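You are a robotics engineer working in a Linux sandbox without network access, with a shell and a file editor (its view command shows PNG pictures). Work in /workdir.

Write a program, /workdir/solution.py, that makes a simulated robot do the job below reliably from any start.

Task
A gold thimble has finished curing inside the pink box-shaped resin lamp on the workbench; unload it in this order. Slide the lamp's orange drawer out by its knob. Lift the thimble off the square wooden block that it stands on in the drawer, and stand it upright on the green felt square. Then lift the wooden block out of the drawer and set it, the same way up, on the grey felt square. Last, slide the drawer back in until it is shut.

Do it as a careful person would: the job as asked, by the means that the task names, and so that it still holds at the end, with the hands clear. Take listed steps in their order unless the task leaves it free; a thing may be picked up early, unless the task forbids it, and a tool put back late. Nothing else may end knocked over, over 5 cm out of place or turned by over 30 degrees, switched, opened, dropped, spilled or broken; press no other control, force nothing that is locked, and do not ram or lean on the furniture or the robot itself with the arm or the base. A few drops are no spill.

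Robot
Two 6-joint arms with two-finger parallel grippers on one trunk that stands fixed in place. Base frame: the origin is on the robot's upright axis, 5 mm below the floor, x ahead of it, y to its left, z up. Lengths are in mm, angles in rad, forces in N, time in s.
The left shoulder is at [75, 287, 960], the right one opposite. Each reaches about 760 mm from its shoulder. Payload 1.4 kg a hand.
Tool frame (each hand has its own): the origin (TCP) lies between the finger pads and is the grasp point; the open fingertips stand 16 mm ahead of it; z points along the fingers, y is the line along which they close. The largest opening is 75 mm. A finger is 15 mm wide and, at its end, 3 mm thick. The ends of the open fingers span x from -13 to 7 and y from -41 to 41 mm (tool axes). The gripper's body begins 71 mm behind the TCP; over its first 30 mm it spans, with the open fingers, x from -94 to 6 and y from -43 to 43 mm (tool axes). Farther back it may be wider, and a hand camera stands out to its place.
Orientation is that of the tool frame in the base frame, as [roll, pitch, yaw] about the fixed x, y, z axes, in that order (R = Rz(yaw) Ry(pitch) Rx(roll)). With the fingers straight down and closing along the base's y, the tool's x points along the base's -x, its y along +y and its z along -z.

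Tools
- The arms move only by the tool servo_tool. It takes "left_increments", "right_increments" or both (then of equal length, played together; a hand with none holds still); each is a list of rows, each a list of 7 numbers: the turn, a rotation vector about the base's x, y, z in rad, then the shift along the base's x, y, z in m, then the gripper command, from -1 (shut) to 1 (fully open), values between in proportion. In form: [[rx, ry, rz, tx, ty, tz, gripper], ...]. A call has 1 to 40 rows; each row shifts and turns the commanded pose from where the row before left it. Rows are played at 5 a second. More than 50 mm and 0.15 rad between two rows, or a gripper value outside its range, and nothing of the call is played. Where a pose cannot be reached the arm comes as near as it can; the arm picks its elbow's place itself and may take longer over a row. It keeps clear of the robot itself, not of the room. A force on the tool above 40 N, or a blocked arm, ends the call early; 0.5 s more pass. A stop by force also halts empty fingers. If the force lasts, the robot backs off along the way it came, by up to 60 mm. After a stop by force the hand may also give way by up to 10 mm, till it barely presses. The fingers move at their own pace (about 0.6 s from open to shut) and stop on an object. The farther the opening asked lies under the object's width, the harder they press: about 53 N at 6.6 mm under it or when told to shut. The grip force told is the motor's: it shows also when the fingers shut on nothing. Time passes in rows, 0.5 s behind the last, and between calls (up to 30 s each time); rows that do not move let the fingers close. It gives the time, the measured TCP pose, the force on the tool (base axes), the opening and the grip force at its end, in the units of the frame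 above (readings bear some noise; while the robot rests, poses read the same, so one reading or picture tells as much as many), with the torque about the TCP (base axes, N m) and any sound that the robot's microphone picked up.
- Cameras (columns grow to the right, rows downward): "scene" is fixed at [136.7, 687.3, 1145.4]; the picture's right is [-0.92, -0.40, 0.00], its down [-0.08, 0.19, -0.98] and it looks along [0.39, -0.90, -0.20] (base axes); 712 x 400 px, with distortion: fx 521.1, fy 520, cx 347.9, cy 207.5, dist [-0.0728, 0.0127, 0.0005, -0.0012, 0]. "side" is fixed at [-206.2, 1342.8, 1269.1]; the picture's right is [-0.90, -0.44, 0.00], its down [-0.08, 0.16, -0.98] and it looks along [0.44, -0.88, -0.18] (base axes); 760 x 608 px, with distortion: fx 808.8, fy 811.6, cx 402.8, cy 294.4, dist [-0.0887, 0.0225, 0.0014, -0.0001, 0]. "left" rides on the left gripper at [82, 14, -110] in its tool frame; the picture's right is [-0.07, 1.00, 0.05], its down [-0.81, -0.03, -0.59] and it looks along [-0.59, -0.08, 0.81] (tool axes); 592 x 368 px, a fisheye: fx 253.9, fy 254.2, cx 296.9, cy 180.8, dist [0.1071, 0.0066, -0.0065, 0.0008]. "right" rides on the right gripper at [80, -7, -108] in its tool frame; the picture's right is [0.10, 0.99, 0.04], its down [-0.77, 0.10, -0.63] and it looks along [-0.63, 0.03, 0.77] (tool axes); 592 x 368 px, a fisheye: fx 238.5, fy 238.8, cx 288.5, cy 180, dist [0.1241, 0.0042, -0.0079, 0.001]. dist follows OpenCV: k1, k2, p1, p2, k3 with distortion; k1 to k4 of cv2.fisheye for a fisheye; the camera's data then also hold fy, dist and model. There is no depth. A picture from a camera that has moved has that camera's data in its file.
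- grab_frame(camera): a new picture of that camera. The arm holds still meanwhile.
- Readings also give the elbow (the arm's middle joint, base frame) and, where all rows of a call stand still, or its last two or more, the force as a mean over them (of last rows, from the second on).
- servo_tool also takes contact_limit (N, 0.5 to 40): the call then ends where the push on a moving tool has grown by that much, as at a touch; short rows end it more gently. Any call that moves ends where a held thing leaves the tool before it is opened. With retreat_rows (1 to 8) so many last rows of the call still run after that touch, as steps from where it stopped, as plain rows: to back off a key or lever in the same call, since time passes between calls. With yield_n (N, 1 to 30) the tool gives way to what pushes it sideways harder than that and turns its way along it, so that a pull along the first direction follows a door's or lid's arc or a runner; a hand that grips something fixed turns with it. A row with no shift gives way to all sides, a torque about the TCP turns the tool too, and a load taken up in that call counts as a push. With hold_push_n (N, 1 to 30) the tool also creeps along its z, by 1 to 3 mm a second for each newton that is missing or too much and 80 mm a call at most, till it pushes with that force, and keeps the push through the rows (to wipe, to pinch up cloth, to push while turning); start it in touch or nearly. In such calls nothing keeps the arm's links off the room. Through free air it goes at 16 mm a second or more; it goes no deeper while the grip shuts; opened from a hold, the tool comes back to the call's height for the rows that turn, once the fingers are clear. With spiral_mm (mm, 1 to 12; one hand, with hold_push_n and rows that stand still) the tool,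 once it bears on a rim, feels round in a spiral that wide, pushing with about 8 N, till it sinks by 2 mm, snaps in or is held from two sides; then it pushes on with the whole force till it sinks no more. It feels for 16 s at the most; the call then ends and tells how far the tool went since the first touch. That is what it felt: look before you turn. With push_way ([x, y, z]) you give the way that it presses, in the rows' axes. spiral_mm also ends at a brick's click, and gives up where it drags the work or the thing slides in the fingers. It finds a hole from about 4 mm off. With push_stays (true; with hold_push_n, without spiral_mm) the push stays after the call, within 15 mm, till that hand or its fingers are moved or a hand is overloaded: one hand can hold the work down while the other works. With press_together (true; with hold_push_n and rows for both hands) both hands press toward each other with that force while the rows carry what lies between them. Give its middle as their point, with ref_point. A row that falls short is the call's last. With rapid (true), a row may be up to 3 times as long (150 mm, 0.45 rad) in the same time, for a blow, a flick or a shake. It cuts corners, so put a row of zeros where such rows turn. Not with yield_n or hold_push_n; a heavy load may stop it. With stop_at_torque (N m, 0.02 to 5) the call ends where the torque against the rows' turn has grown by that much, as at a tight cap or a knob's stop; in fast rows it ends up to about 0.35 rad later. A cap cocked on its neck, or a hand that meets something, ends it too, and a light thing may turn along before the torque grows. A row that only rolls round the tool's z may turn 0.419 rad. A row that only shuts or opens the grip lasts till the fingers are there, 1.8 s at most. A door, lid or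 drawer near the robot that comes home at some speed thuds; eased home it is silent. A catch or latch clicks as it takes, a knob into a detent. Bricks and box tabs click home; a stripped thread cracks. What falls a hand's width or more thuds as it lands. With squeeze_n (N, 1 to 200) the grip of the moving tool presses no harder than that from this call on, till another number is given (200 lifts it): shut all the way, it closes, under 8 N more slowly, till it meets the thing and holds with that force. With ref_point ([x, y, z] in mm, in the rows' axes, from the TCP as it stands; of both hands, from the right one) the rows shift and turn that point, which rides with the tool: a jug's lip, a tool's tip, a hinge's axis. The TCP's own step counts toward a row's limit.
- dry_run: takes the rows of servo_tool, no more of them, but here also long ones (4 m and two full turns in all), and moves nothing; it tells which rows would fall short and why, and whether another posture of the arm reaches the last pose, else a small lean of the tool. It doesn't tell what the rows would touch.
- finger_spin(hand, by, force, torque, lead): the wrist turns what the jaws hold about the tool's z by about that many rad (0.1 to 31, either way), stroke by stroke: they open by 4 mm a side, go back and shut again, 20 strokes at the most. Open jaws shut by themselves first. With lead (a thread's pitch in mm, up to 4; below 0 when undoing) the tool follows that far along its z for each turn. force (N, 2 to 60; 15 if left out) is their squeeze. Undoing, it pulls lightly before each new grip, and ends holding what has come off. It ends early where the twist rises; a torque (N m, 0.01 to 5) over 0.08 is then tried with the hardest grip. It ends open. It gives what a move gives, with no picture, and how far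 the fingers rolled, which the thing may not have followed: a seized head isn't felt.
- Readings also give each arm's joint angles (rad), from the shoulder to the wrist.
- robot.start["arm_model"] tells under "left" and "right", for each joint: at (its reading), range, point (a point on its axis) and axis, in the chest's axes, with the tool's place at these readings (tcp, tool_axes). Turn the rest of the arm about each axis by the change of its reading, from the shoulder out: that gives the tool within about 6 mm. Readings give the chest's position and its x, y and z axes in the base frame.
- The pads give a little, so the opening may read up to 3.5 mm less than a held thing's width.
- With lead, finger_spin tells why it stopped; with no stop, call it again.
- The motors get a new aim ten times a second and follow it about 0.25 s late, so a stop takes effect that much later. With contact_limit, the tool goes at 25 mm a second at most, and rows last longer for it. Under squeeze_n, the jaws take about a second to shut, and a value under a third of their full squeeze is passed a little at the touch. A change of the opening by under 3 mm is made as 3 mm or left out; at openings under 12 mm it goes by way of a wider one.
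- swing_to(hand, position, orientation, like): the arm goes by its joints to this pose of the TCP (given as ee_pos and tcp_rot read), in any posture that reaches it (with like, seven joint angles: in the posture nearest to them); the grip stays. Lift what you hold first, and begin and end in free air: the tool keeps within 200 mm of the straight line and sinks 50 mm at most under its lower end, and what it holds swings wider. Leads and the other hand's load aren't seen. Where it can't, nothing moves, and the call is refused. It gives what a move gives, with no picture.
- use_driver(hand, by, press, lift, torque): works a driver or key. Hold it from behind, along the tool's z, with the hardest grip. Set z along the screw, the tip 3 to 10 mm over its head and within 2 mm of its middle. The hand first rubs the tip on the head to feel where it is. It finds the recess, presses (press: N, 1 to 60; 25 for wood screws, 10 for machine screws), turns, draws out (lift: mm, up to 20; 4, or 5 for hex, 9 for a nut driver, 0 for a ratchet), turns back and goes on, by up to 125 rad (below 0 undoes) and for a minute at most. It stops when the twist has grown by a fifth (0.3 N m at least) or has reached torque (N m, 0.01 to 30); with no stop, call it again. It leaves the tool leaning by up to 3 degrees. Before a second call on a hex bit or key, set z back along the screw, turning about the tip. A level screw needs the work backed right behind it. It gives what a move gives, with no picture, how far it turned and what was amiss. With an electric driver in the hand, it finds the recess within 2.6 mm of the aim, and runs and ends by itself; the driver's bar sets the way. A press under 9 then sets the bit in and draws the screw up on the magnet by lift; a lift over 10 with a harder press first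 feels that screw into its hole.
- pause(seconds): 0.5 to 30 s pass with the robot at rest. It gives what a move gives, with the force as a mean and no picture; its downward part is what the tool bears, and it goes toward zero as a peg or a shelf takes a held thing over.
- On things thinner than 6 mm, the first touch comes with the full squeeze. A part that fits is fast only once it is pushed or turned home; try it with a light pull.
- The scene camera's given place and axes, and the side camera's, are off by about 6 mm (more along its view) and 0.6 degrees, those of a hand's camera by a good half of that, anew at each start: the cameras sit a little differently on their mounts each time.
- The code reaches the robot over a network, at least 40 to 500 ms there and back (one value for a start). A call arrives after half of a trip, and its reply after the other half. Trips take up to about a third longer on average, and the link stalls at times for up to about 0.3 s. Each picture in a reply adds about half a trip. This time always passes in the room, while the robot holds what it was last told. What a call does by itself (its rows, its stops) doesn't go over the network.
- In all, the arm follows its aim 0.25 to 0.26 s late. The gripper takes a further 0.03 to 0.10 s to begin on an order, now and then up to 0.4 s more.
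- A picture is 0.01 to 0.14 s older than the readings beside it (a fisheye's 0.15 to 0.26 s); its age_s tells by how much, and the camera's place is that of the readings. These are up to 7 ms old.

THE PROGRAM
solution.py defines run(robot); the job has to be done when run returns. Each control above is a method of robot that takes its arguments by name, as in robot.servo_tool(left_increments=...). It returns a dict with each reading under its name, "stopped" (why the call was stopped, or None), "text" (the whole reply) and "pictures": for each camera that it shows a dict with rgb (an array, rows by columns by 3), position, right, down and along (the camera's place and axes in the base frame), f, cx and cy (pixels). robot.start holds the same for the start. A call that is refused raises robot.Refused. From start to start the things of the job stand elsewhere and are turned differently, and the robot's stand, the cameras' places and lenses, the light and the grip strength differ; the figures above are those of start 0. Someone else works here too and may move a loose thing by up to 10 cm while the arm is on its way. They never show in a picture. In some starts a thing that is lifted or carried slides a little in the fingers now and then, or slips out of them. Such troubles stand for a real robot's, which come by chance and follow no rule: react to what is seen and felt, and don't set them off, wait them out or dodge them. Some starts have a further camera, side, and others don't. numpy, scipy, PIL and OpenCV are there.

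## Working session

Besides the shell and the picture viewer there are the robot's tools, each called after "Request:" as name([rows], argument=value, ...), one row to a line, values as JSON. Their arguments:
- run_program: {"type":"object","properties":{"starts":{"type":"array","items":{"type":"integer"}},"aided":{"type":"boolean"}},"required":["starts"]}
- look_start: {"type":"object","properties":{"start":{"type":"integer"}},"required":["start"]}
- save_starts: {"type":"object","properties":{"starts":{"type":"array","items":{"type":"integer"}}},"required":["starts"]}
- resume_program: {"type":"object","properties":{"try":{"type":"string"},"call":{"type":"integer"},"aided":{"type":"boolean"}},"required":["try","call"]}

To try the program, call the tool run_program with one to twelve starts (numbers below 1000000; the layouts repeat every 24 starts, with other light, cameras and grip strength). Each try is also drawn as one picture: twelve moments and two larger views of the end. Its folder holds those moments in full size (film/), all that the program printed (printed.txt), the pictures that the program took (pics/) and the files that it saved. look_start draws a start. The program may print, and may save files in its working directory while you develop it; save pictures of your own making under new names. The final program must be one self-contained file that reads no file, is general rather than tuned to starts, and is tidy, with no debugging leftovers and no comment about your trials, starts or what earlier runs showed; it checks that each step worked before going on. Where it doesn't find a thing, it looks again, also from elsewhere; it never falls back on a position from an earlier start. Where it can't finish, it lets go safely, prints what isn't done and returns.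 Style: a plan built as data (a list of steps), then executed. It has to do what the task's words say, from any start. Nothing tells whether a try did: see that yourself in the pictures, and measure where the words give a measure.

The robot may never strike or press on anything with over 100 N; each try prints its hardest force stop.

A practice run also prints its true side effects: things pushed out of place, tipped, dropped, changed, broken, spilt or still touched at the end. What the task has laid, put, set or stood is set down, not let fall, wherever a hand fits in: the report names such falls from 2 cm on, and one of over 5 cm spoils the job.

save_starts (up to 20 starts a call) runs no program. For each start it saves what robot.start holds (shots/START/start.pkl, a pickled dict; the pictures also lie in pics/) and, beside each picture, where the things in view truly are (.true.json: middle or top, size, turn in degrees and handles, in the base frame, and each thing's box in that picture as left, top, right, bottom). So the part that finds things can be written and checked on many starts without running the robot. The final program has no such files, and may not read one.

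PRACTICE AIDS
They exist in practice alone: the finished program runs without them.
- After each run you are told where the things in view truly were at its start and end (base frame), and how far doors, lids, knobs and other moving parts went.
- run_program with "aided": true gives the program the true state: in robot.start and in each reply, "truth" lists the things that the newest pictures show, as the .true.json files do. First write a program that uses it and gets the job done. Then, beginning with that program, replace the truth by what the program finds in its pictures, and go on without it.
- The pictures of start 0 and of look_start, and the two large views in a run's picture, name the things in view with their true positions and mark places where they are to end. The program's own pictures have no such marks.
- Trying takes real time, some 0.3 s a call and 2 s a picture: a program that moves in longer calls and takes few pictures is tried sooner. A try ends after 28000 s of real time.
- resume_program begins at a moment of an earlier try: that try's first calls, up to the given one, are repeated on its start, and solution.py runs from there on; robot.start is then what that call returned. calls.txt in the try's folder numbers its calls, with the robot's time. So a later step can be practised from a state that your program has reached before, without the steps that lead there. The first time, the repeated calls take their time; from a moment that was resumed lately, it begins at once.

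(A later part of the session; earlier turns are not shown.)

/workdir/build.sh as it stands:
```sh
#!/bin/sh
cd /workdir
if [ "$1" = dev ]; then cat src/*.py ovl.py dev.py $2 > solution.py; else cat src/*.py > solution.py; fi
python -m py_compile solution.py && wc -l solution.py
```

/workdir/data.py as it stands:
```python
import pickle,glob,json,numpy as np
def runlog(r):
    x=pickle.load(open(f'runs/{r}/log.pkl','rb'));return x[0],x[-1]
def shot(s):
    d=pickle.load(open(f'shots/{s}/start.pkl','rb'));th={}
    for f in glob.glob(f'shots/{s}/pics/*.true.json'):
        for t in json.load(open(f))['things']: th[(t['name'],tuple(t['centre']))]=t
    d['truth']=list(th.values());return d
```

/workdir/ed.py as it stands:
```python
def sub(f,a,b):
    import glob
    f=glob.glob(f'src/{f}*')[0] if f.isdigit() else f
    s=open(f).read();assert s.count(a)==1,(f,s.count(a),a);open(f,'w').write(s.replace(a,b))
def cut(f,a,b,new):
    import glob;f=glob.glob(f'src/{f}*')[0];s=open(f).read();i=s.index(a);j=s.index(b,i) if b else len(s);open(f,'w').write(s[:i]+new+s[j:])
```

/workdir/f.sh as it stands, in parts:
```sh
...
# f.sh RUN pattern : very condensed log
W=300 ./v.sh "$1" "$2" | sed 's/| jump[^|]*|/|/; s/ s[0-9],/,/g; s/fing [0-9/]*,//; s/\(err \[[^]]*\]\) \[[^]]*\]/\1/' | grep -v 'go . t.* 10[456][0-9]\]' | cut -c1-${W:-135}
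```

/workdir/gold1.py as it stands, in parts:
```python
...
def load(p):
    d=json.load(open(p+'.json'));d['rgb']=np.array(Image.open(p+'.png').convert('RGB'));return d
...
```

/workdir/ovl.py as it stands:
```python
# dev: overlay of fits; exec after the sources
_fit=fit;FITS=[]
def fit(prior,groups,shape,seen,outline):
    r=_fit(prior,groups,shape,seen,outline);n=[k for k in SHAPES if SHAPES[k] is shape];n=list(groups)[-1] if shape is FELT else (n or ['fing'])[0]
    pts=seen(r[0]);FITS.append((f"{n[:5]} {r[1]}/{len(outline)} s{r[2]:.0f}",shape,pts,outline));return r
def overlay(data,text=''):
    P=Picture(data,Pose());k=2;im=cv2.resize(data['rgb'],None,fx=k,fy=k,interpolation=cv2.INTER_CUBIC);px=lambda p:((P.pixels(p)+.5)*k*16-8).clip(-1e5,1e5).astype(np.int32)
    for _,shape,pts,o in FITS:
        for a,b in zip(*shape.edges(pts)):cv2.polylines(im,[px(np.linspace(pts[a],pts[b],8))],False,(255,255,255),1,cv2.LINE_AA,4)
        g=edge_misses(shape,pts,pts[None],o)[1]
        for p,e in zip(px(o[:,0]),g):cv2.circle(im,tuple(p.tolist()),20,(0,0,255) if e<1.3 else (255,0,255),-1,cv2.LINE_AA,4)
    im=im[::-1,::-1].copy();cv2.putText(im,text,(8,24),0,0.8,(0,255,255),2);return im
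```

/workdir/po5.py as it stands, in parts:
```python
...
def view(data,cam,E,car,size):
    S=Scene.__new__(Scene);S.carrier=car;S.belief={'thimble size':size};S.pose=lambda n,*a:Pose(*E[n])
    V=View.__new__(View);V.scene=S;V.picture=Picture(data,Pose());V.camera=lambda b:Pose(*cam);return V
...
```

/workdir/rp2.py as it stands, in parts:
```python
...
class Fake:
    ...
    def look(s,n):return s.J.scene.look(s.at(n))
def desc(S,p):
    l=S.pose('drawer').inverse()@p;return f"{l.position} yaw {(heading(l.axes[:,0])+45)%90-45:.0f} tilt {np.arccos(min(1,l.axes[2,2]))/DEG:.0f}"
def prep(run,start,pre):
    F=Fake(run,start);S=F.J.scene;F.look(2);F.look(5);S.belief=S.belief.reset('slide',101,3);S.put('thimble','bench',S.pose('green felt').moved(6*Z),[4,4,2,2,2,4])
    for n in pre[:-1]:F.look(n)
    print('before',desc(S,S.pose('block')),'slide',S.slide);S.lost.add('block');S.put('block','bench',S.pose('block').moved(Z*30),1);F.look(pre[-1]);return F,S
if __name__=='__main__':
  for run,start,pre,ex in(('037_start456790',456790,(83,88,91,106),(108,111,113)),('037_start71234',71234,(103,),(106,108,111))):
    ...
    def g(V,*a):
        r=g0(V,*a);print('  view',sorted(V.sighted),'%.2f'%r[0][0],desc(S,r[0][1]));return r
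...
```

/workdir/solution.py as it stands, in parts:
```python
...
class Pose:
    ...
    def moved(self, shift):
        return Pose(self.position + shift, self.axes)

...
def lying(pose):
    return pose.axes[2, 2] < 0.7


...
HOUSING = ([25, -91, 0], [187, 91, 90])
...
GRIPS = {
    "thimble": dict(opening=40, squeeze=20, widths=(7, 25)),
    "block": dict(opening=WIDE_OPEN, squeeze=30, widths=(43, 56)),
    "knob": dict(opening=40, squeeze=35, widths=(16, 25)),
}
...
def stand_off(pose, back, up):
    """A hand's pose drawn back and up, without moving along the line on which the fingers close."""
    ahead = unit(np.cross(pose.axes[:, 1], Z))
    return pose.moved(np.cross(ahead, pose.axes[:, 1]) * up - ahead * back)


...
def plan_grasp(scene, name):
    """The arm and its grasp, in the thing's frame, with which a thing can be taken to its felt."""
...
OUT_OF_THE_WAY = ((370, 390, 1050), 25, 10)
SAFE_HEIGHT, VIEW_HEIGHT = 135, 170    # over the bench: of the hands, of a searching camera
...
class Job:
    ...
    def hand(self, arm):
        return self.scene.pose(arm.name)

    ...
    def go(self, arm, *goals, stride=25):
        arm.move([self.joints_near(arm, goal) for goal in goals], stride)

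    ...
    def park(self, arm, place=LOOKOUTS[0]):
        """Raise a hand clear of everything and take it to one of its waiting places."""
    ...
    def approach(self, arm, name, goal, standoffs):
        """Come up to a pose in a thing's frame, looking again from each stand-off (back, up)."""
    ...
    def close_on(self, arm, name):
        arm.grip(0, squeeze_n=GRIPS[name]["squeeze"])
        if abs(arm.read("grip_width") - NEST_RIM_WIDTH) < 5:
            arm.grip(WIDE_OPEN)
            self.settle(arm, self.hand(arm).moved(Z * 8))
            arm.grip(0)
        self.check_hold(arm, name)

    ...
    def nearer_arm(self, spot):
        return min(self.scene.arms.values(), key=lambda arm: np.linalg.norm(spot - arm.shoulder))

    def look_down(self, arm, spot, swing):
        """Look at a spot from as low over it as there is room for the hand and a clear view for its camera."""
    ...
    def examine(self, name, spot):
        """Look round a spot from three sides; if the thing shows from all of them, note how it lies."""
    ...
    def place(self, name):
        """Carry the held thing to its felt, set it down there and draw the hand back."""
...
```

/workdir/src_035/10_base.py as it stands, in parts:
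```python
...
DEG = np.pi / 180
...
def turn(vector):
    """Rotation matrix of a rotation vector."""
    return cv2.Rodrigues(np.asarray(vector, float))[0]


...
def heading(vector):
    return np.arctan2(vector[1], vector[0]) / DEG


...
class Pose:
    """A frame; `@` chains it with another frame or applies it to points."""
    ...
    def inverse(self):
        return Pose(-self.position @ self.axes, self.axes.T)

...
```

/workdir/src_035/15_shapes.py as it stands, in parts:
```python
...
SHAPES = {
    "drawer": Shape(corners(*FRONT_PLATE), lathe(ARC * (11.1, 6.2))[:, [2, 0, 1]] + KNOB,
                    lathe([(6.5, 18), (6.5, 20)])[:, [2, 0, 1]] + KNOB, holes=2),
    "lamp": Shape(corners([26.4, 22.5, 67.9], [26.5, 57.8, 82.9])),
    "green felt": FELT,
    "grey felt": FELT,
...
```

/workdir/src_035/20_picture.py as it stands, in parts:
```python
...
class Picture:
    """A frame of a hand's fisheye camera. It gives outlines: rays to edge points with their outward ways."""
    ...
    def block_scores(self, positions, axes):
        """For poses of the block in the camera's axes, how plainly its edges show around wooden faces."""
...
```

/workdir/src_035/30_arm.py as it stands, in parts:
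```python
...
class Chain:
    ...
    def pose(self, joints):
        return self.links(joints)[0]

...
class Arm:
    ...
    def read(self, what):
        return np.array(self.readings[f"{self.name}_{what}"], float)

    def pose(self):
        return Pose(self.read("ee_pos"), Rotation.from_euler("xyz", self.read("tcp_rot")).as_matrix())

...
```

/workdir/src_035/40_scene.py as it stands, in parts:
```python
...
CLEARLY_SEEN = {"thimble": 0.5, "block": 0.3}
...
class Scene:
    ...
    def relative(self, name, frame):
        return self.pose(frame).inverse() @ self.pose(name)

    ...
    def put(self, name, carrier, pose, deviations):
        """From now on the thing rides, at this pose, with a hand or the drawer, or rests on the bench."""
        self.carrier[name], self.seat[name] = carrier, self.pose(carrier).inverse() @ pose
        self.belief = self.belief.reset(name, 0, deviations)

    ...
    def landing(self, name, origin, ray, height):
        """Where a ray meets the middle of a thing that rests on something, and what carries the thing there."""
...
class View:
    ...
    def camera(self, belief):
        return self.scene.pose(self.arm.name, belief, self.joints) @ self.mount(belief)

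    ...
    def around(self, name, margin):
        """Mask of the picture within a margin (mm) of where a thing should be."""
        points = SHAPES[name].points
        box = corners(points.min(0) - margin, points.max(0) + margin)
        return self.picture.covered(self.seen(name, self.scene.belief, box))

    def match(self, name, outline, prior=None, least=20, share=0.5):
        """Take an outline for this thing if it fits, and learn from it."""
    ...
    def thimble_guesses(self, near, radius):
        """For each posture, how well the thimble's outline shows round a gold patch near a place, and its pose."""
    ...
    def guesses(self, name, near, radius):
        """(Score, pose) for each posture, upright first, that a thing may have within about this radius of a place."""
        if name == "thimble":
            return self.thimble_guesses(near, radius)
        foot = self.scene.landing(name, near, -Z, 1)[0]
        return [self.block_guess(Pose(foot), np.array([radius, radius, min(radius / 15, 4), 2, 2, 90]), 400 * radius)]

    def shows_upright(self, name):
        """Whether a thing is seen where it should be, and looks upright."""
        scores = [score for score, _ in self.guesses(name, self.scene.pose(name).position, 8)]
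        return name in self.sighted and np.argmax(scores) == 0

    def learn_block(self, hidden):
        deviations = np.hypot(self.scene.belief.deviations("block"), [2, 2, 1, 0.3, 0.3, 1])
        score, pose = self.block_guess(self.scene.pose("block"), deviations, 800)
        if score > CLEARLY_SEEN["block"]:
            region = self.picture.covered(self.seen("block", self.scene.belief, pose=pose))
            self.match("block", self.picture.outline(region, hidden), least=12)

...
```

```bash
cd /workdir && cat > bd.py <<'E'
# data set of recorded block searches: three views each, with the camera in the drawer's frame and the true block
import re
from rp2 import *
D=[]
for f in sorted(glob.glob('runs/*/dev.txt')):
    L=open(f).read().split('\n')
    if not any('guess block' in l for l in L):continue
    C,LK,st=pickle.load(open(f[:-7]+'log.pkl','rb'));G=[c[2] for c in C if c[0]=='grab'];idx=[];cur=None
    for l in L:
        m=re.match(r'\s+L(\d+) ',l)
        if m:cur=int(m[1])
        if 'guess block' in l:idx.append(cur)
    tri=[i for i in idx if i+1 in idx and i+2 in idx and i-1 not in idx]
    print(f[5:-8],'cams' in st,idx,tri,'truth' in G[0])
    if 'cams' not in st:continue
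    for i in tri:
        vs=[]
        for k in(i,i+1,i+2):
            c=st['cams'][k];P={n:Pose(*v) for n,v in c[2].items()};vs.append((LK[k][1],Pose(c[0],c[1]).inverse()@P['drawer']))
        di=P['drawer'].inverse();near=di@st['cams'][i][2]['block'][0];T={}
        for k in range(i-1,i+3):T.update({t['name']:t for t in G[k].get('truth',[])})
        tr=None
        if 'printing block' in T and 'resin lamp tray' in T:
            t=T['resin lamp tray'];h=np.array(t['handles'][0]);y=heading(-np.array(t['axis']));d=Pose(h-35*Z,turn(Z*y*DEG)).inverse();b=T['printing block']
            tr=(d@np.r_[b['centre'][:2],b['foot_top_z'][0]],(b['yaw']-y+45)%90-45,b['tilt'])
        D.append(dict(run=f[5:-8],i=i,views=[(p,(q.position,q.axes)) for p,q in vs],frames={n:((di@p).position,(di@p).axes) for n,p in P.items()},near=near,truth=tr))
for run,start,pre,ex,tr in(('037_start456790',456790,(83,88,91,106),(108,111,113),(np.array([75,5,13.]),0,0)),('037_start71234',71234,(103,),(106,108,111),None)):
    F,S=prep(run,start,pre);vs=[]
    for n in ex:V=F.look(n);q=V.camera(S.belief).inverse()@S.pose('drawer');vs.append((F.d,(q.position,q.axes)))
    D.append(dict(run=run,i=0,views=vs,frames={n:(S.relative(n,'drawer').position,S.relative(n,'drawer').axes) for n in list(SHAPES)+['bench']},near=S.relative('block','drawer').position,truth=tr))
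pickle.dump(D,open('bd.pkl','wb'));print(len(D))
E
python bd.py
```

```text
018_start6 True [43, 44, 45] [43] True
019_start210 True [33, 34, 35] [33] False
021_start13 True [41, 42, 43] [41] True
021_start20 True [41, 42, 43, 49, 50, 51, 57, 58, 59, 65, 66, 67] [41, 49, 57, 65] True
021_start7 True [41, 44, 47, 50] [] True
022_start20 True [33, 34, 35] [33] True
022_start209 True [33, 34, 35] [33] True
022_start5 True [36, 37, 38] [36] True
022_start7 True [35, 36, 37] [35] True
023_start243 True [34, 35, 36] [34] False
028_start2412 True [60, 61, 62, 68, 69, 70] [60, 68] True
028_start2419 True [40, 41, 42] [40] True
032_start3004 True [75, 76, 77, 85, 111] [75] True
033_start3002 True [45, 69] [] True
033_start3003 True [45, 71] [] True
034_start1015 True [60, 86] [] True
034_start1016 True [43, 44, 45, 51, 52, 53, 61, 85] [43, 51] True
before [74.   0.2 12.4] yaw 0 tilt 0 slide 100.3970550501518
before [76.  0. 13.] yaw 0 tilt 0 slide 101.0
20
```

```bash
cd /workdir && cat > bt.py <<'E'
from rp2 import *
D=pickle.load(open('bd.pkl','rb'))
class SS(Scene):
    def __init__(s,d):s.f={n:Pose(*v) for n,v in d['frames'].items()};s.carrier={};s.belief=None
    def pose(s,n,*a):return s.f[n]
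class VV(View):
    def __init__(s,S,p,q):s.scene=S;s.picture=Picture(p,Pose());s.drawer=Pose(*q)
    def camera(s,b):return s.drawer.inverse()
def joint(S,views,near,radius):
    pose=Pose(S.landing('block',near,-Z,1)[0]);deviations=np.array([radius,radius,min(radius/15,4),2,2,90]);to_lamp=S.pose('lamp').inverse()
    random=np.random.default_rng(0);changes=random.normal(size=(400*radius,6))*deviations
    for step in (4,2.5,1.5,0.8,0.4,0):
        positions=pose.position+changes[:,:3];axes=Rotation.from_rotvec(changes[:,3:]*DEG).as_matrix()
        al=np.array([v.picture.block_scores(v.drawer@positions,v.drawer.axes@axes) for v in views]);scores=al.mean(0)*((to_lamp@positions)[:,0]<25)
        best=np.argsort(0.004*((changes/deviations)**2).sum(1)-scores)[:40];guess=scores[best[0]],Pose(positions[best[0]],axes[best[0]]),al[:,best[0]]
        changes=changes[best].repeat(20,0)+random.normal(size=(800,6))*np.minimum(step,deviations/2)
    return guess
if __name__=='__main__':
  for d in D:
    S=SS(d);V=[VV(S,*v) for v in d['views']];t0=time.time()
    one=[v.guesses('block',d['near'],50)[0] for v in V]
    J=[joint(S,V,p,15) for p in [d['near']]+[g[1].position for g in one]];b=max(J,key=lambda g:g[0])
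    false=max((joint(S,V,b[1].position+np.r_[o,0],15) for o in((40,-115),(40,115),(-90,0),(-60,90),(-60,-90),(0,-140))),key=lambda g:g[0]*(np.linalg.norm(g[1].position-b[1].position)>45))
    t=d['truth'];print(d['run'][:3],d['run'][9:],d['i'],'true',t and (t[0].round(),round(t[1]),t[2]),'| one',*['%.2f@%.0f'%(g[0],np.linalg.norm(g[1].position-b[1].position)) for g in one],'| joint %.2f'%b[0],desc(S,b[1]),'| false %.2f'%false[0],false[1].position[:2].round())
E
python bt.py | sed 's/array//g'
```

```text
018 6 43 true None | one 0.47@11 0.31@2 0.44@8 | joint 0.27 [ 53.7 117.5   0.7] yaw 16 tilt 2 | false 0.19 [ 37. -39.]
019 210 33 true None | one 0.45@2 0.51@1 0.43@6 | joint 0.44 [83.6  9.8 12.9] yaw 43 tilt 4 | false 0.29 [ 121. -120.]
021 13 41 true (([71.,  1., 13.]), -12, 5) | one 0.50@7 0.49@4 0.51@8 | joint 0.45 [70.5  1.4 12.7] yaw -13 tilt 4 | false 0.26 [ 124. -122.]
021 20 41 true (([76.,  0., 13.]), 0, 0) | one 0.44@1 0.46@7 0.46@1 | joint 0.42 [75.6 -0.8 11.8] yaw -0 tilt 3 | false 0.25 [125. 123.]
021 20 49 true (([76.,  0., 13.]), 0, 0) | one 0.44@3 0.49@4 0.46@3 | joint 0.42 [75.8 -0.6 11.7] yaw -1 tilt 2 | false 0.26 [127. 119.]
021 20 57 true (([76.,  0., 13.]), 0, 0) | one 0.44@6 0.47@1 0.46@3 | joint 0.43 [75.6 -0.1 11.5] yaw -1 tilt 2 | false 0.25 [127. 124.]
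021 20 65 true (([77.,  6., 13.]), -1, 5) | one 0.42@3 0.48@6 0.48@1 | joint 0.43 [77.2  5.7 13. ] yaw -0 tilt 1 | false 0.26 [126. 123.]
022 20 33 true (([73., -6., 13.]), 0, 0) | one 0.43@6 0.44@4 0.44@6 | joint 0.40 [70.7 -6.3 12.2] yaw -2 tilt 3 | false 0.27 [125. 119.]
022 209 33 true (([80.,  1., 13.]), -1, 0) | one 0.47@3 0.47@5 0.46@3 | joint 0.44 [79.  -0.2 12.4] yaw -1 tilt 2 | false 0.29 [125. 119.]
022 5 36 true (([70.,  5., 13.]), -35, 6) | one 0.46@5 0.44@9 0.45@3 | joint 0.43 [68.9  5.2 13.8] yaw -36 tilt 4 | false 0.30 [ 118. -119.]
022 7 35 true (([76.,  0., 13.]), 5, 0) | one 0.39@3 0.45@7 0.46@127 | joint 0.37 [73.3  1.9 12.8] yaw 4 tilt 2 | false 0.28 [ 114. -110.]
023 243 34 true None | one 0.68@9 0.61@10 0.63@11 | joint 0.50 [-19.5 110.1   4.8] yaw 35 tilt 2 | false 0.21 [-98.  21.]
028 2412 60 true (([-40., 119.,   5.]), -28, 0) | one 0.59@1 0.55@4 0.58@4 | joint 0.53 [-41.2 120.3   5.2] yaw -27 tilt 1 | false 0.23 [39. 14.]
028 2412 68 true (([-39., 117.,   5.]), -33, 0) | one 0.61@7 0.60@14 0.56@8 | joint 0.50 [-40.7 117.8   5.8] yaw -33 tilt 2 | false 0.27 [46. 23.]
028 2419 40 true (([60., 85.,  0.]), 8, 18) | one 0.42@11 0.43@9 0.44@8 | joint 0.38 [61.1 86.   0. ] yaw 12 tilt 4 | false 0.29 [ 82. -91.]
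032 3004 75 true (([79., -2., 13.]), -5, 0) | one 0.43@6 0.47@8 0.46@7 | joint 0.42 [77.1 -4.  12.9] yaw -4 tilt 4 | false 0.24 [123. 122.]
034 1016 43 true (([72., 61., 13.]), 1, 0) | one 0.47@17 0.44@16 0.50@17 | joint 0.40 [69.6 62.3 12.4] yaw 4 tilt 3 | false 0.31 [ 120. -115.]
034 1016 51 true (([71., 61., 13.]), 3, 0) | one 0.45@8 0.41@1 0.49@6 | joint 0.39 [68.7 62.3 11.4] yaw 5 tilt 2 | false 0.27 [ 94. -92.]
037 456790 0 true (([75.,  5., 13.]), 0, 0) | one 0.49@120 0.47@6 0.47@129 | joint 0.38 [73.2  5.3 12. ] yaw -0 tilt 0 | false 0.28 [ 115. -112.]
037 71234 0 true None | one 0.49@8 0.45@10 0.45@8 | joint 0.40 [66.7 57.5 12.5] yaw 0 tilt 1 | false 0.29 [ 93. -92.]
```

```bash
cd /workdir && python - <<'E'
from ed import sub, cut
sub('40','''CLEARLY_SEEN = {"thimble": 0.5, "block": 0.3}
''','''# Scores of a thing's outline: that call for a closer look, and that three views together have to reach.
GLIMPSED, FOUND = {"thimble": 0.375, "block": 0.225}, {"thimble": 0.5, "block": 0.33}
BLOCK_IN_PLACE = 0.3       # score at which the block counts as seen where it is expected
''')
sub('40','''        self.sighted = set()
''','''        self.sighted = set()
        self.drawer = None    # its frame in the camera's axes, which ties this view to others
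''')
cut('40','    def block_guess(self, pose, deviations, count):','    def shows_upright(self, name):','''    def block_scores(self, positions, axes):
        to_camera = self.drawer @ self.scene.pose("drawer").inverse()
        return self.picture.block_scores(to_camera @ positions, to_camera.axes @ axes)

    def block_guess(self, pose, deviations, count, others=()):
        """How well the block's edges show at best near a pose, in this view and any others, and its pose there."""
        to_lamp, random = self.scene.pose("lamp").inverse(), np.random.default_rng(0)
        changes = random.normal(size=(count, 6)) * deviations
        for step in (4, 2.5, 1.5, 0.8, 0.4, 0):
            positions = pose.position + changes[:, :3]
            axes = Rotation.from_rotvec(changes[:, 3:] * DEG).as_matrix() @ pose.axes
            scores = np.mean([view.block_scores(positions, axes) for view in (self, *others)], 0)
            scores *= (to_lamp @ positions)[:, 0] < HOUSING[0][0]
            best = np.argsort(0.004 * ((changes / deviations) ** 2).sum(1) - scores)[:40]
            guess = scores[best[0]], Pose(positions[best[0]], axes[best[0]])
            changes = changes[best].repeat(20, 0) + random.normal(size=(800, 6)) * np.minimum(step, deviations / 2)
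        return guess

    def guesses(self, name, near, radius, others=()):
        """(Score, pose) for each posture, upright first, that a thing may have within about this radius of a place."""
        if name == "thimble":
            return self.thimble_guesses(near, radius)
        foot = Pose(self.scene.landing(name, near, -Z, 1)[0])
        return [self.block_guess(foot, np.array([radius, radius, min(radius / 15, 4), 2, 2, 90]), 400 * radius, others)]

''')
sub('40','if score > CLEARLY_SEEN["block"]:','if score > BLOCK_IN_PLACE:')
sub('40','''            self.learn_block(hidden | self.around("thimble", 2))
''','''            self.learn_block(hidden | self.around("thimble", 2))


def likeliest(guesses):
    return max(guesses, key=lambda guess: guess[0])


def common_block(views, near):
    """The one guess at the block that suits all these views best; in a single view other boxes look like it."""
    places = [near] + [likeliest(view.guesses("block", near, 50))[1].position for view in views]
    return likeliest(views[0].guesses("block", place, 15, views[1:])[0] for place in places)
''')
cut('60','    def examine(self, name, spot):','        scene.put(name, scene.landing(','''    def examine(self, name, spot):
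        """Look round a spot from three sides; if the thing shows from all of them, note how it lies."""
        scene, arm, aim, views, votes = self.scene, self.nearer_arm(spot), spot, [], []
        for swing, radius in ((0, 50), (-40, 15), (40, 15)):
            views.append(self.look_down(arm, aim, swing))
            scores, poses = zip(*views[-1].guesses(name, aim, radius))
            if max(scores) < GLIMPSED[name]:
                break
            votes.append(scores)
            aim = poses[np.argmax(scores)].position
        self.park(arm)
        if len(votes) < 3:
            return False
        score, pose = common_block(views, spot) if name == "block" else likeliest(zip(np.mean(votes, 0), poses))
        if score < FOUND[name]:
            return False
''')
sub('60','''            score, pose = max(self.scene.look(arm).guesses(name, last, 130), key=lambda guess: guess[0])
            self.park(arm)
            if score > 0.75 * CLEARLY_SEEN[name] and''','''            score, pose = likeliest(self.scene.look(arm).guesses(name, last, 130))
            self.park(arm)
            if score > GLIMPSED[name] and''')
cut('60','    def pick(self, name):','        scene.put(name, arm.name, scene.pose(name), [2, 2, 2, 4, 4, 4])','''    def grasp(self, name):
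        """Close a hand on a thing. For one that lies on its side, the fingertips go right down to its support."""
        scene = self.scene
        arm, grasp = plan_grasp(scene, name)
        self.park(self.right if arm is self.left else self.left, OUT_OF_THE_WAY)
        arm.asked_opening = GRIPS[name]["opening"]
        height = (scene.pose(name) @ grasp).position[2] - scene.belief["bench"][0]
        self.go(arm, stand_off(scene.pose(name) @ grasp, 40, SAFE_HEIGHT + 10 - height))
        self.approach(arm, name, grasp, [(40, 75), (10, 36)])
        if lying(scene.pose(name)):
            self.go(arm, self.hand(arm).moved(-Z * 5), stride=2)
        self.close_on(arm, name)
        return arm

    def pick(self, name):
        """Grasp a thing and lift it. One that cannot be grasped has to be looked for anew."""
        scene = self.scene
        try:
            arm = self.grasp(name)
        except Failed:
            scene.lost.add(name)
            raise
''')
E
grep -n CLEARLY src/*.py; ./build.sh; awk 'length>120' solution.py; diff <(cat src_035/*.py) solution.py | grep -c '^[<>]'; grep -n "def shows_upright\|def block_guess\|def pick\|def grasp\|def examine" solution.py; tail -5 src/40_scene.py | cat -A | cut -c1-60; time python rp2.py | grep -v view
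```

```text
1458 solution.py
73
743:    def block_guess(self, pose, deviations, count, others=()):
764:    def shows_upright(self, name):
1163:    def examine(self, name, spot):
1291:    def grasp(self, name):
1305:    def pick(self, name):
    """The one guess at the block that suits all these views
    places = [near] + [likeliest(view.guesses("block", near,
    return likeliest(views[0].guesses("block", place, 15, vi
$
$Traceback (most recent call last):
  File "/workdir/rp2.py", line 24, in <module>
    F,S=prep(run,start,pre);it=iter(ex);J=F.J;J.park=lambda *a:0;J.look_down=lambda *a:F.look(next(it))
        ~~~~^^^^^^^^^^^^^^^
  File "/workdir/rp2.py", line 20, in prep
    for n in pre[:-1]:F.look(n)
                      ~~~~~~^^^
  File "/workdir/rp2.py", line 15, in look
    def look(s,n):return s.J.scene.look(s.at(n))
                         ~~~~~~~~~~~~~~^^^^^^^^^
  File "src/40_scene.py", line 183, in look
    view.learn()
    ~~~~~~~~~~^^
  File "src/40_scene.py", line 343, in learn
    self.learn_block(hidden | self.around("thimble", 2))
    ~~~~~~~~~~~~~~~~^^^^^^^^^^^^^^^^^^^^^^^^^^^^^^^^^^^^
  File "src/40_scene.py", line 323, in learn_block
    score, pose = self.block_guess(self.scene.pose("block"), deviations, 800)
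                  ~~~~~~~~~~~~~~~~^^^^^^^^^^^^^^^^^^^^^^^^^^^^^^^^^^^^^^^^^^^
  File "src/40_scene.py", line 302, in block_guess
    scores = np.mean([view.block_scores(positions, axes) for view in (self, *others)], 0)
                      ~~~~~~~~~~~~~~~~~^^^^^^^^^^^^^^^^^
  File "src/40_scene.py", line 292, in block_scores
    to_camera = self.drawer @ self.scene.pose("drawer").inverse()
                ~~~~~~~~~~~~^~~~~~~~~~~~~~~~~~~~~~~~~~~~~~~~~~~~~
TypeError: unsupported operand type(s) for @: 'NoneType' and 'Pose'

real	0m1.028s
user	0m1.150s
sys	0m0.091s
```

```bash
cd /workdir && python - <<'E'
from ed import sub, cut
sub('40','''        if scene.carrier["block"] in in_the_open and "block" not in scene.lost:
''','''        self.drawer = self.camera(scene.belief).inverse() @ scene.pose("drawer")
        if scene.carrier["block"] in in_the_open and "block" not in scene.lost:
''')
E
./build.sh; awk 'length>120' solution.py; python -m pyflakes solution.py 2>&1 | head -5; time python rp2.py | grep -v view
cat > bt2.py <<'E'
from bt import *
for d in D:
    S=SS(d);V=[VV(S,*v) for v in d['views']];t0=time.process_time();s,p=common_block(V,d['near']);t=d['truth']
    print('%.2f'%s,t and '%.0fmm'%np.linalg.norm(p.position-t[0]),'%.1fs'%(time.process_time()-t0),end=' | ')
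E
python bt2.py; cat drop2.py
```

```text
1459 solution.py
python3.13: No module named pyflakes
before [74.   0.2 12.4] yaw 0 tilt 0 slide 100.3970550501518
True [71.7  7.7 13.6] yaw -3 tilt 2 {'thimble': 'bench', 'block': 'drawer'} slide 99.7973590262604
left
before [76.  0. 13.] yaw 0 tilt 0 slide 101.0
True [68.6 57.3 12.3] yaw -2 tilt 1 {'thimble': 'bench', 'block': 'drawer'} slide 98.26660642727316
right
0.27 None 2.4s | 0.44 None 2.3s | 0.45 1mm 2.4s | 0.42 2mm 2.3s | 0.42 2mm 2.3s | 0.43 2mm 2.5s | 0.43 1mm 2.4s | 0.40 2mm 2.4s | 0.44 2mm 2.4s | 0.43 1mm 2.4s | 0.37 3mm 2.4s | 0.50 None 2.4s | 0.53 2mm 2.3s | 0.50 2mm 2.5s | 0.38 1mm 2.3s | 0.42 2mm 2.4s | 0.40 3mm 2.3s | 0.39 3mm 2.4s | 0.38 2mm 2.3s | 0.40 None 2.3s | 
# deliberate low drops at lift (dev only)
DROPS={'block':[40]}
_close=Job.close_on
def close_on(J,arm,name):
    _close(J,arm,name)
    if DROPS.get(name):
        h=J.hand(arm);J.go(arm,Pose(h.position+(0,4,DROPS[name].pop(0)),turn(Y*-.03)@h.axes),stride=10)
        arm.grip(arm.read('grip_width')+5);arm.grip(0)
        raise Failed('DROPPED ON PURPOSE')
Job.close_on=close_on
real	0m7.436s
user	0m10.096s
sys	0m0.337s
```

```bash
cd /workdir; cat drop4.py; (sed 's/DROPS/DROPS2/g' drop2.py; cat drop4.py) > drop6.py; ./build.sh dev drop6.py
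```

```text
# lay the thimble down on the felt on purpose (dev only)
DROPS={'thimble':[1]}
_place=Job.place
def place(J,name):
    if DROPS.get(name):
        DROPS[name].pop();S=J.scene;arm=S.arms[S.carrier[name]];rg=np.random.default_rng(int(arm.readings['time']*10))
        J.go(arm,*plan_route(S,arm,name,plan_set_down(S,arm,name,30,True).moved(Z*38)),stride=14)
        g=S.relative(arm.name,name);top=S.pose('green felt')@(Z*6);st=bearing(arm,top)-heading(np.cross(g.axes[:,1],Z));So=Solids(S)
        for _ in range(200):
            ax=turn(Z*(st+rg.uniform(-180,180))*DEG)@turn(g.axes[:,1]*rg.choice([-80,80])*DEG);h=Pose(top+Z*13-10*ax[:,2]*(X+Y),ax)@g
            if not strain(S,arm,h,h.moved(Z*40)) and So.crowding(arm,h,35,[name])[0]<5:break
        J.go(arm,h.moved(Z*60),stride=20);S.look(arm);J.go(arm,h,stride=8);arm.grip(32);J.go(arm,h.moved(Z*50),stride=10)
        raise Failed('DROPPED ON PURPOSE yaw %.0f'%heading(ax[:,2]))
    _place(J,name)
Job.place=place
1556 solution.py
```

Request:
run_program(starts=[456790,7,3011], aided=true)

```text
start 456790: the program ran to its end; ended at 165 s after 88 calls; force stops 0; side effects: print block was dragged, not carried; picture: runs/039_start456790/film.png
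truly, at the start (base frame, mm): resin lamp tray middle [728.0, 61.0, 878.0], slid to 0.0 (shut 0.0, open 105.0); thimble middle [734.0, 62.0, 908.0], turned -86.0 degrees; felt patch middle [546.0, -152.0, 862.0], turned 11.0 degrees; printing block middle [734.0, 62.0, 884.0], turned -86.0 degrees; felt patch middle [487.0, 158.0, 862.0], turned -77.0 degrees; resin pendant middle [443.0, 59.0, 863.0], turned -65.0 degrees; felt flower middle [431.0, 264.0, 862.0], turned -87.0 degrees; resin pendant middle [465.0, -8.0, 863.0], turned -57.0 degrees; wooden tag middle [433.0, 394.0, 862.0], turned -62.0 degrees; chipboard tag middle [493.0, -359.0, 861.0], turned -107.0 degrees; glue gun dock power switch middle [649.0, 246.0, 884.0], turned to -10.0 degrees (shut -10.0, open 10.0); tape cassette middle [559.0, -297.0, 867.0], turned -139.0 degrees; glue gun trigger middle [697.0, 279.0, 959.0], slid to -0.0 (shut 0.0, open 9.0); glue gun dock middle [692.0, 279.0, 879.0], turned -86.0 degrees
truly, at the end (base frame, mm): resin lamp tray middle [627.0, 54.0, 878.0], slid to 101.3 (shut 0.0, open 105.0); thimble middle [635.0, 48.0, 908.0], turned -93.0 degrees; felt patch middle [546.0, -152.0, 862.0], turned 11.0 degrees; printing block middle [637.0, 52.0, 884.0], turned -86.0 degrees; felt patch middle [487.0, 158.0, 862.0], turned -77.0 degrees; felt flower middle [431.0, 264.0, 862.0], turned -87.0 degrees; wooden tag middle [433.0, 394.0, 862.0], turned -62.0 degrees; chipboard tag middle [493.0, -359.0, 861.0], turned -107.0 degrees; tape cassette middle [559.0, -297.0, 867.0], turned -139.0 degrees; resin pendant middle [443.0, 59.0, 863.0], turned -65.0 degrees; resin pendant middle [465.0, -8.0, 863.0], turned -57.0 degrees; glue gun dock power switch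 middle [649.0, 246.0, 884.0], turned to -10.0 degrees (shut -10.0, open 10.0); rubber stamp middle [617.0, -398.0, 894.0], turned -103.0 degrees; glue gun trigger middle [697.0, 279.0, 959.0], slid to -0.0 (shut 0.0, open 9.0); label printer print key middle [714.0, -196.0, 911.0], slid to -0.0 (shut 0.0, open 3.0); glue gun middle [722.0, 281.0, 948.0], turned -86.0 degrees
truly, parts that move: resin lamp tray slides from 0 (shut) to 105 (open) mm: 0 at the start, 0 to 102.2 on the way, 101.3 at the end; glue gun dock power switch turns from -10 (shut) to 10 (open) degrees: -10 at the start, -10 to -10 on the way, -10 at the end; glue gun trigger slides from 0 (shut) to 9 (open) mm: -0 at the start, -0 to -0 on the way, -0 at the end; resin lamp start key slides from 0 (shut) to 3 (open) mm: -0 at the start, -0 to -0 on the way, -0 at the end; label printer text key slides from 0 (shut) to 3 (open) mm: -0 at the start, -0 to -0 on the way, -0 at the end; label printer print key slides from 0 (shut) to 3 (open) mm: -0 at the start, -0 to -0 on the way, -0 at the end; label printer lid turns from 0 (shut) to 100 (open) degrees: -0 at the start, -0 to -0 on the way, -0 at the end

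start 7: the program ran to its end; ended at 411 s after 235 calls; force stops 0; side effects: none; picture: runs/039_start7/film.png
truly, at the start (base frame, mm): resin lamp tray middle [724.0, 45.0, 873.0], slid to 0.0 (shut 0.0, open 105.0); felt patch middle [451.0, -162.0, 857.0], turned -108.0 degrees; printing block middle [730.0, 45.0, 879.0], turned -89.0 degrees; felt patch middle [508.0, 184.0, 857.0], turned 177.0 degrees; resin pendant middle [447.0, 65.0, 857.0], turned -125.0 degrees; felt flower middle [443.0, 260.0, 856.0], turned -88.0 degrees; wooden tag middle [429.0, 304.0, 856.0], turned -83.0 degrees; resin pendant middle [460.0, -3.0, 857.0], turned -137.0 degrees; chipboard tag middle [463.0, -413.0, 855.0], turned -100.0 degrees; tape cassette middle [587.0, -283.0, 862.0], turned -115.0 degrees; glue gun dock power switch middle [657.0, 234.0, 878.0], turned to -10.0 degrees (shut -10.0, open 10.0); label printer text key middle [692.0, -141.0, 905.0], slid to -0.0 (shut 0.0, open 3.0); label printer print key middle [693.0, -211.0, 905.0], slid to -0.0 (shut 0.0, open 3.0); rubber stamp middle [573.0, -428.0, 889.0], turned -141.0 degrees; glue gun trigger middle [707.0, 264.0, 953.0], slid to -0.0 (shut 0.0, open 9.0); resin lamp start key middle [721.0, -6.0, 945.0], slid to -0.0 (shut 0.0, open 3.0)
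truly, at the end (base frame, mm): resin lamp tray middle [725.0, 44.0, 873.0], slid to 0.0 (shut 0.0, open 105.0); thimble middle [444.0, -162.0, 871.0], turned -105.0 degrees; felt patch middle [450.0, -160.0, 857.0], turned -107.0 degrees; printing block middle [506.0, 187.0, 871.0], turned -105.0 degrees; felt patch middle [508.0, 184.0, 857.0], turned 177.0 degrees; felt flower middle [443.0, 260.0, 856.0], turned -88.0 degrees; wooden tag middle [429.0, 304.0, 856.0], turned -83.0 degrees; resin pendant middle [447.0, 65.0, 857.0], turned -125.0 degrees; tape cassette middle [587.0, -283.0, 862.0], turned -115.0 degrees; chipboard tag middle [463.0, -413.0, 855.0], turned -100.0 degrees; resin pendant middle [460.0, -3.0, 857.0], turned -137.0 degrees; rubber stamp middle [573.0, -428.0, 889.0], turned -141.0 degrees; glue gun dock power switch middle [657.0, 234.0, 878.0], turned to -10.0 degrees (shut -10.0, open 10.0); label printer print key middle [693.0, -211.0, 905.0], slid to -0.0 (shut 0.0, open 3.0); glue gun trigger middle [707.0, 264.0, 953.0], slid to -0.0 (shut 0.0, open 9.0); label printer text key middle [692.0, -141.0, 905.0], slid to -0.0 (shut 0.0, open 3.0)
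truly, parts that move: resin lamp tray slides from 0 (shut) to 105 (open) mm: 0 at the start, 0 to 102.6 on the way, 0 at the end; glue gun dock power switch turns from -10 (shut) to 10 (open) degrees: -10 at the start, -10 to -10 on the way, -10 at the end; label printer text key slides from 0 (shut) to 3 (open) mm: -0 at the start, -0 to -0 on the way, -0 at the end; label printer print key slides from 0 (shut) to 3 (open) mm: -0 at the start, -0 to -0 on the way, -0 at the end; glue gun trigger slides from 0 (shut) to 9 (open) mm: -0 at the start, -0 to -0 on the way, -0 at the end; resin lamp start key slides from 0 (shut) to 3 (open) mm: -0 at the start, -0 to -0 on the way, -0 at the end; embosser crank turns from 0 (shut) to 1080 (open) degrees: 0 at the start, 0 to 0 on the way, 0 at the end

start 3011: the program ran to its end; ended at 394 s after 245 calls; force stops 0; side effects: none; picture: runs/039_start3011/film.png
truly, at the start (base frame, mm): resin lamp tray middle [753.0, 48.0, 888.0], slid to 0.0 (shut 0.0, open 105.0); felt patch middle [583.0, -201.0, 872.0], turned 24.0 degrees; printing block middle [758.0, 48.0, 894.0], turned -83.0 degrees; felt patch middle [534.0, 200.0, 872.0], turned 73.0 degrees; felt flower middle [447.0, 221.0, 872.0], turned -85.0 degrees; resin pendant middle [482.0, 41.0, 873.0], turned -125.0 degrees; wooden tag middle [428.0, 348.0, 872.0], turned -107.0 degrees; resin pendant middle [481.0, -36.0, 873.0], turned -34.0 degrees; glue gun dock power switch middle [665.0, 229.0, 894.0], turned to -10.0 degrees (shut -10.0, open 10.0); glue gun trigger middle [712.0, 264.0, 969.0], slid to -0.0 (shut 0.0, open 9.0)
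truly, at the end (base frame, mm): resin lamp tray middle [753.0, 47.0, 888.0], slid to 0.0 (shut 0.0, open 105.0); thimble middle [596.0, -217.0, 886.0], turned -130.0 degrees; felt patch middle [603.0, -215.0, 872.0], turned 22.0 degrees; printing block middle [533.0, 202.0, 887.0], turned -101.0 degrees; felt patch middle [534.0, 200.0, 872.0], turned 73.0 degrees; felt flower middle [447.0, 221.0, 872.0], turned -85.0 degrees; wooden tag middle [428.0, 348.0, 872.0], turned -107.0 degrees; resin pendant middle [481.0, -36.0, 873.0], turned -34.0 degrees; resin pendant middle [482.0, 41.0, 873.0], turned -125.0 degrees; chipboard tag middle [568.0, -426.0, 871.0], turned -58.0 degrees; tape cassette middle [643.0, -332.0, 877.0], turned -129.0 degrees; glue gun dock power switch middle [665.0, 229.0, 894.0], turned to -10.0 degrees (shut -10.0, open 10.0); glue gun trigger middle [712.0, 264.0, 969.0], slid to -0.0 (shut 0.0, open 9.0); glue gun dock middle [707.0, 264.0, 889.0], turned -83.0 degrees; glue gun middle [737.0, 267.0, 958.0], turned -83.0 degrees; leather patch middle [411.0, 591.0, 871.0], turned -83.0 degrees
truly, parts that move: resin lamp tray slides from 0 (shut) to 105 (open) mm: 0 at the start, 0 to 102.5 on the way, 0 at the end; glue gun dock power switch turns from -10 (shut) to 10 (open) degrees: -10 at the start, -10 to -10 on the way, -10 at the end; glue gun trigger slides from 0 (shut) to 9 (open) mm: -0 at the start, -0 to -0 on the way, -0 at the end; embosser crank turns from 0 (shut) to 1080 (open) degrees: 0 at the start, 0 to 0 on the way, 0 at the end; label printer print key slides from 0 (shut) to 3 (open) mm: -0 at the start, -0 to -0 on the way, -0 at the end; label printer text key slides from 0 (shut) to 3 (open) mm: -0 at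 the start, -0 to -0 on the way, -0 at the end; resin lamp start key slides from 0 (shut) to 3 (open) mm: -0 at the start, -0 to -0 on the way, -0 at the end; embosser roller turns from 0 (shut) to 360 (open) degrees: 0 at the start, 0 to 0 on the way, 0 at the end
```

```bash
cd /workdir; awk '/Done: slide the drawer out/{f=1} f' runs/039_start456790/dev.txt | grep -v "go . t.* 10[456][0-9]\.\]" | sed 's/| jump[^|]*|/|/; s/fing [0-9/ s]*,//; s/\(err \[[^]]*\]\) \[[^]]*\]/\1/; s/  */ /g' | cut -c1-170 | head -52; grep -c . runs/039_start456790/dev.txt; grep -h "Trouble\|EXC\|Not done" runs/039_start*/dev.txt | cut -c1-150
```

```text
Done: slide the drawer out
 go l t72 [ 591. 78. 1004.] pitch 43 yaw -23 err [-0.9 0.5 -2.7] F [-12.1 6.2 -5.2] w 39.5
 go l t73 [591. 78. 992.] pitch 43 yaw -23 err [-0. -0.2 -1.7] F [ 7.5 -2.8 2.4] w 39.5
 L19 l | drawe 169/195 s4, green 97/97 s3, lamp 38/39 s3, thimb 36/36 s1, block 28/34 s2 B0.38 | slide 100.0 lamp [662.1 43.7 3.2]
 true slide 102.2 lamp [657.9 56.1 894. ] 4.6 imble [632.0, 54.0] z37 t0 block [632.0, 54.0] z13 t0
 go l t76 [618. 59. 953.] pitch 44 yaw -23 err [-0.5 -1.9 1.3] F [-10.6 5. -2.7] w 39.5
 L20 l | drawe 207/258 s0, green 107/108 s1, lamp 44/52 s1, thimb 42/42 s0, block 36/40 s3 B0.32 | slide 100.2 lamp [661.5 44.2 3.3]
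 true slide 102.2 lamp [657.9 56.1 894. ] 4.6 imble [632.0, 54.0] z37 t0 block [632.0, 54.0] z13 t0
 go l t78 [626. 55. 924.] pitch 44 yaw -22 err [-0.7 1. 0. ] F [-1.2 -0.1 2.1] w 39.5
 L21 l | drawe 290/327 s2, green 86/92 s1, lamp 38/44 s7 B0.24 | slide 100.0 lamp [659.5 46.4 3.4]
 true slide 102.2 lamp [657.9 56.1 894. ] 4.6 imble [632.0, 54.0] z37 t0 block [632.0, 54.0] z13 t0
 go l t81 [627. 57. 916.] pitch 44 yaw -22 err [-1. 0.5 -0.8] F [-7.4 2.5 0. ] w 39.5
 grip l (0,) None 16.4 moved [ 1.4 -0.1 -3.2]
 go l t86 [627. 58. 946.] pitch 44 yaw -23 err [-0.6 0.5 -4. ] F [-10.8 3.8 -2.8] w 17.5
 L22 l | drawe 242/285 s2, green 107/108 s2, lamp 47/53 s2, block 49/61 s3 B0.37 | slide 100.0 lamp [660.4 46.1 3.4]
 true slide 102.2 lamp [657.9 56.1 894. ] 4.6 imble [630.0, 54.0] z67 t1 block [632.0, 54.0] z13 t0
 est thimble left [633.3 45.9 66. ] tilt 0 true ([630.0, 54.0], 67.0, 1)
 go l t94 [ 546. -144. 919.] pitch 49 yaw -42 err [-0. -2.5 1.7] F [ 0.6 -0.5 1.4] w 17.5
Trouble with 'stand the thimble on the green felt': the left hand cannot reach there
 L23 r | drawe 42/45 s0, green 73/73 s1, grey 48/49 s1 B0.21 | slide 99.8 lamp [660.6 47.3 3.6]
 true slide 102.2 lamp [657.9 56.1 894. ] 4.6 imble [549.0, -151.0] z44 t5 block [632.0, 54.0] z13 t0
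 grip l (0,) None 16.6 moved [-0.1 0. 0. ]
 go l t102 [ 545. -146. 956.] pitch 51 yaw -42 err [ 0.6 -0.8 6.6] F [ 9.1 -8.3 1.5] w 17.5
 go l t107 [ 546. -145. 919.] pitch 49 yaw -42 err [-0.5 0.2 -4.9] F [-4.2 3.8 -0.1] w 17.1
 L24 l | drawe 39/41 s1, green 163/173 s3, thimb 28/29 s0 B0.00 | slide 100.7 lamp [659.9 47.5 3.3]
 true slide 102.2 lamp [657.9 56.1 894. ] 4.6 imble [548.0, -151.0] z36 t5 block [632.0, 54.0] z13 t0
 est thimble left [ 548.8 -156.6 36.4] tilt 5 true ([548.0, -151.0], 36.0, 5)
 go l t110 [ 545. -146. 909.] pitch 48 yaw -42 err [-0.2 -1.1 1. ] F [10.8 -9.8 0.4] w 17.1
 L25 l | drawe 49/49 s2, green 161/169 s2, thimb 28/29 s1 B0.00 | slide 100.9 lamp [659.5 47.6 3.3]
 true slide 102.2 lamp [657.9 56.1 894. ] 4.6 imble [549.0, -151.0] z30 t4 block [632.0, 54.0] z13 t0
 est thimble left [ 548.7 -156.8 30.6] tilt 5 true ([549.0, -151.0], 30.0, 4)
Trouble with 'stand the thimble on the green felt': no hand can get there
 L26 r | drawe 36/40 s1, green 63/66 s2, grey 47/49 s0 B0.27 | slide 101.5 lamp [659.3 47.5 3.3]
 true slide 102.2 lamp [657.9 56.1 894. ] 4.6 imble [549.0, -151.0] z30 t5 block [632.0, 54.0] z13 t0
 grip l (0,) None 16.4 moved [0. 0. 0.]
 go l t117 [ 544. -147. 961.] pitch 52 yaw -42 err [-0.3 -0.4 -3.1] F [ 4.1 -3.4 -1.2] w 17.1
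Trouble with 'stand the thimble on the green felt': no hand can get there
 L27 r | drawe 62/66 s1, green 74/74 s0, grey 39/41 s0, block 15/18 s1 B0.33 | slide 100.9 lamp [659.3 47.5 3.3]
 true slide 102.2 lamp [657.9 56.1 894. ] 4.6 imble [548.0, -152.0] z80 t8 block [632.0, 54.0] z13 t0
 grip l (0,) None 16.7 moved [0. 0.1 0. ]
 go l t125 [ 544. -147. 961.] pitch 52 yaw -42 err [-0.4 0.3 9.3] F [-0.5 0.6 0.5] w 16.8
Trouble with 'stand the thimble on the green felt': no hand can get there
 L28 r | drawe 61/66 s0, green 74/74 s0, grey 43/47 s0, block 18/19 s0 B0.33 | slide 100.5 lamp [659.3 47.5 3.4]
 true slide 102.2 lamp [657.9 56.1 894. ] 4.6 imble [548.0, -152.0] z92 t8 block [632.0, 54.0] z13 t0
 grip l (0,) None 16.5 moved [0. 0. 0.]
 go l t133 [ 544. -147. 961.] pitch 52 yaw -42 err [ 0. 0.3 -1.4] F [10.1 -8.8 1.4] w 16.8
Trouble with 'stand the thimble on the green felt': no hand can get there
 L29 r | drawe 62/67 s0, green 74/74 s0, grey 40/41 s0, block 15/17 s0 B0.32 | slide 100.4 lamp [659.2 47.7 3.6]
 true slide 102.2 lamp [657.9 56.1 894. ] 4.6 imble [548.0, -152.0] z79 t8 block [632.0, 54.0] z13 t0
 grip l (0,) None 16.4 moved [0. 0. 0.]
 go l t140 [ 543. -147. 961.] pitch 51 yaw -42 err [-0.3 0.3 -4.2] F [ 0.7 0.2 -0.4] w 16.8
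Trouble with 'stand the thimble on the green felt': no hand can get there
129
Trouble with 'stand the thimble on the green felt': DROPPED ON PURPOSE yaw 130
Trouble with 'stand the thimble on the green felt': stopped in row 3 (right hand): the held thing left the tool; the commanded pose is now the measure
Trouble with 'set the block on the grey felt': DROPPED ON PURPOSE
Trouble with 'stand the thimble on the green felt': the left hand cannot reach there
Trouble with 'stand the thimble on the green felt': no hand can get there
Trouble with 'stand the thimble on the green felt': no hand can get there
Trouble with 'stand the thimble on the green felt': no hand can get there
Trouble with 'stand the thimble on the green felt': no hand can get there
Trouble with 'stand the thimble on the green felt': no hand can get there
Not done: stand the thimble on the green felt; set the block on the grey felt; see that the block does not overhang its felt; slide the drawer shut; s
Trouble with 'stand the thimble on the green felt': DROPPED ON PURPOSE yaw -86
Trouble with 'stand the thimble on the green felt': stopped in row 11 (right hand): the held thing left the tool; the commanded pose is now the measur
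Trouble with 'set the block on the grey felt': stopped in row 4 (left hand): the held thing left the tool; the commanded pose is now the measured one
```

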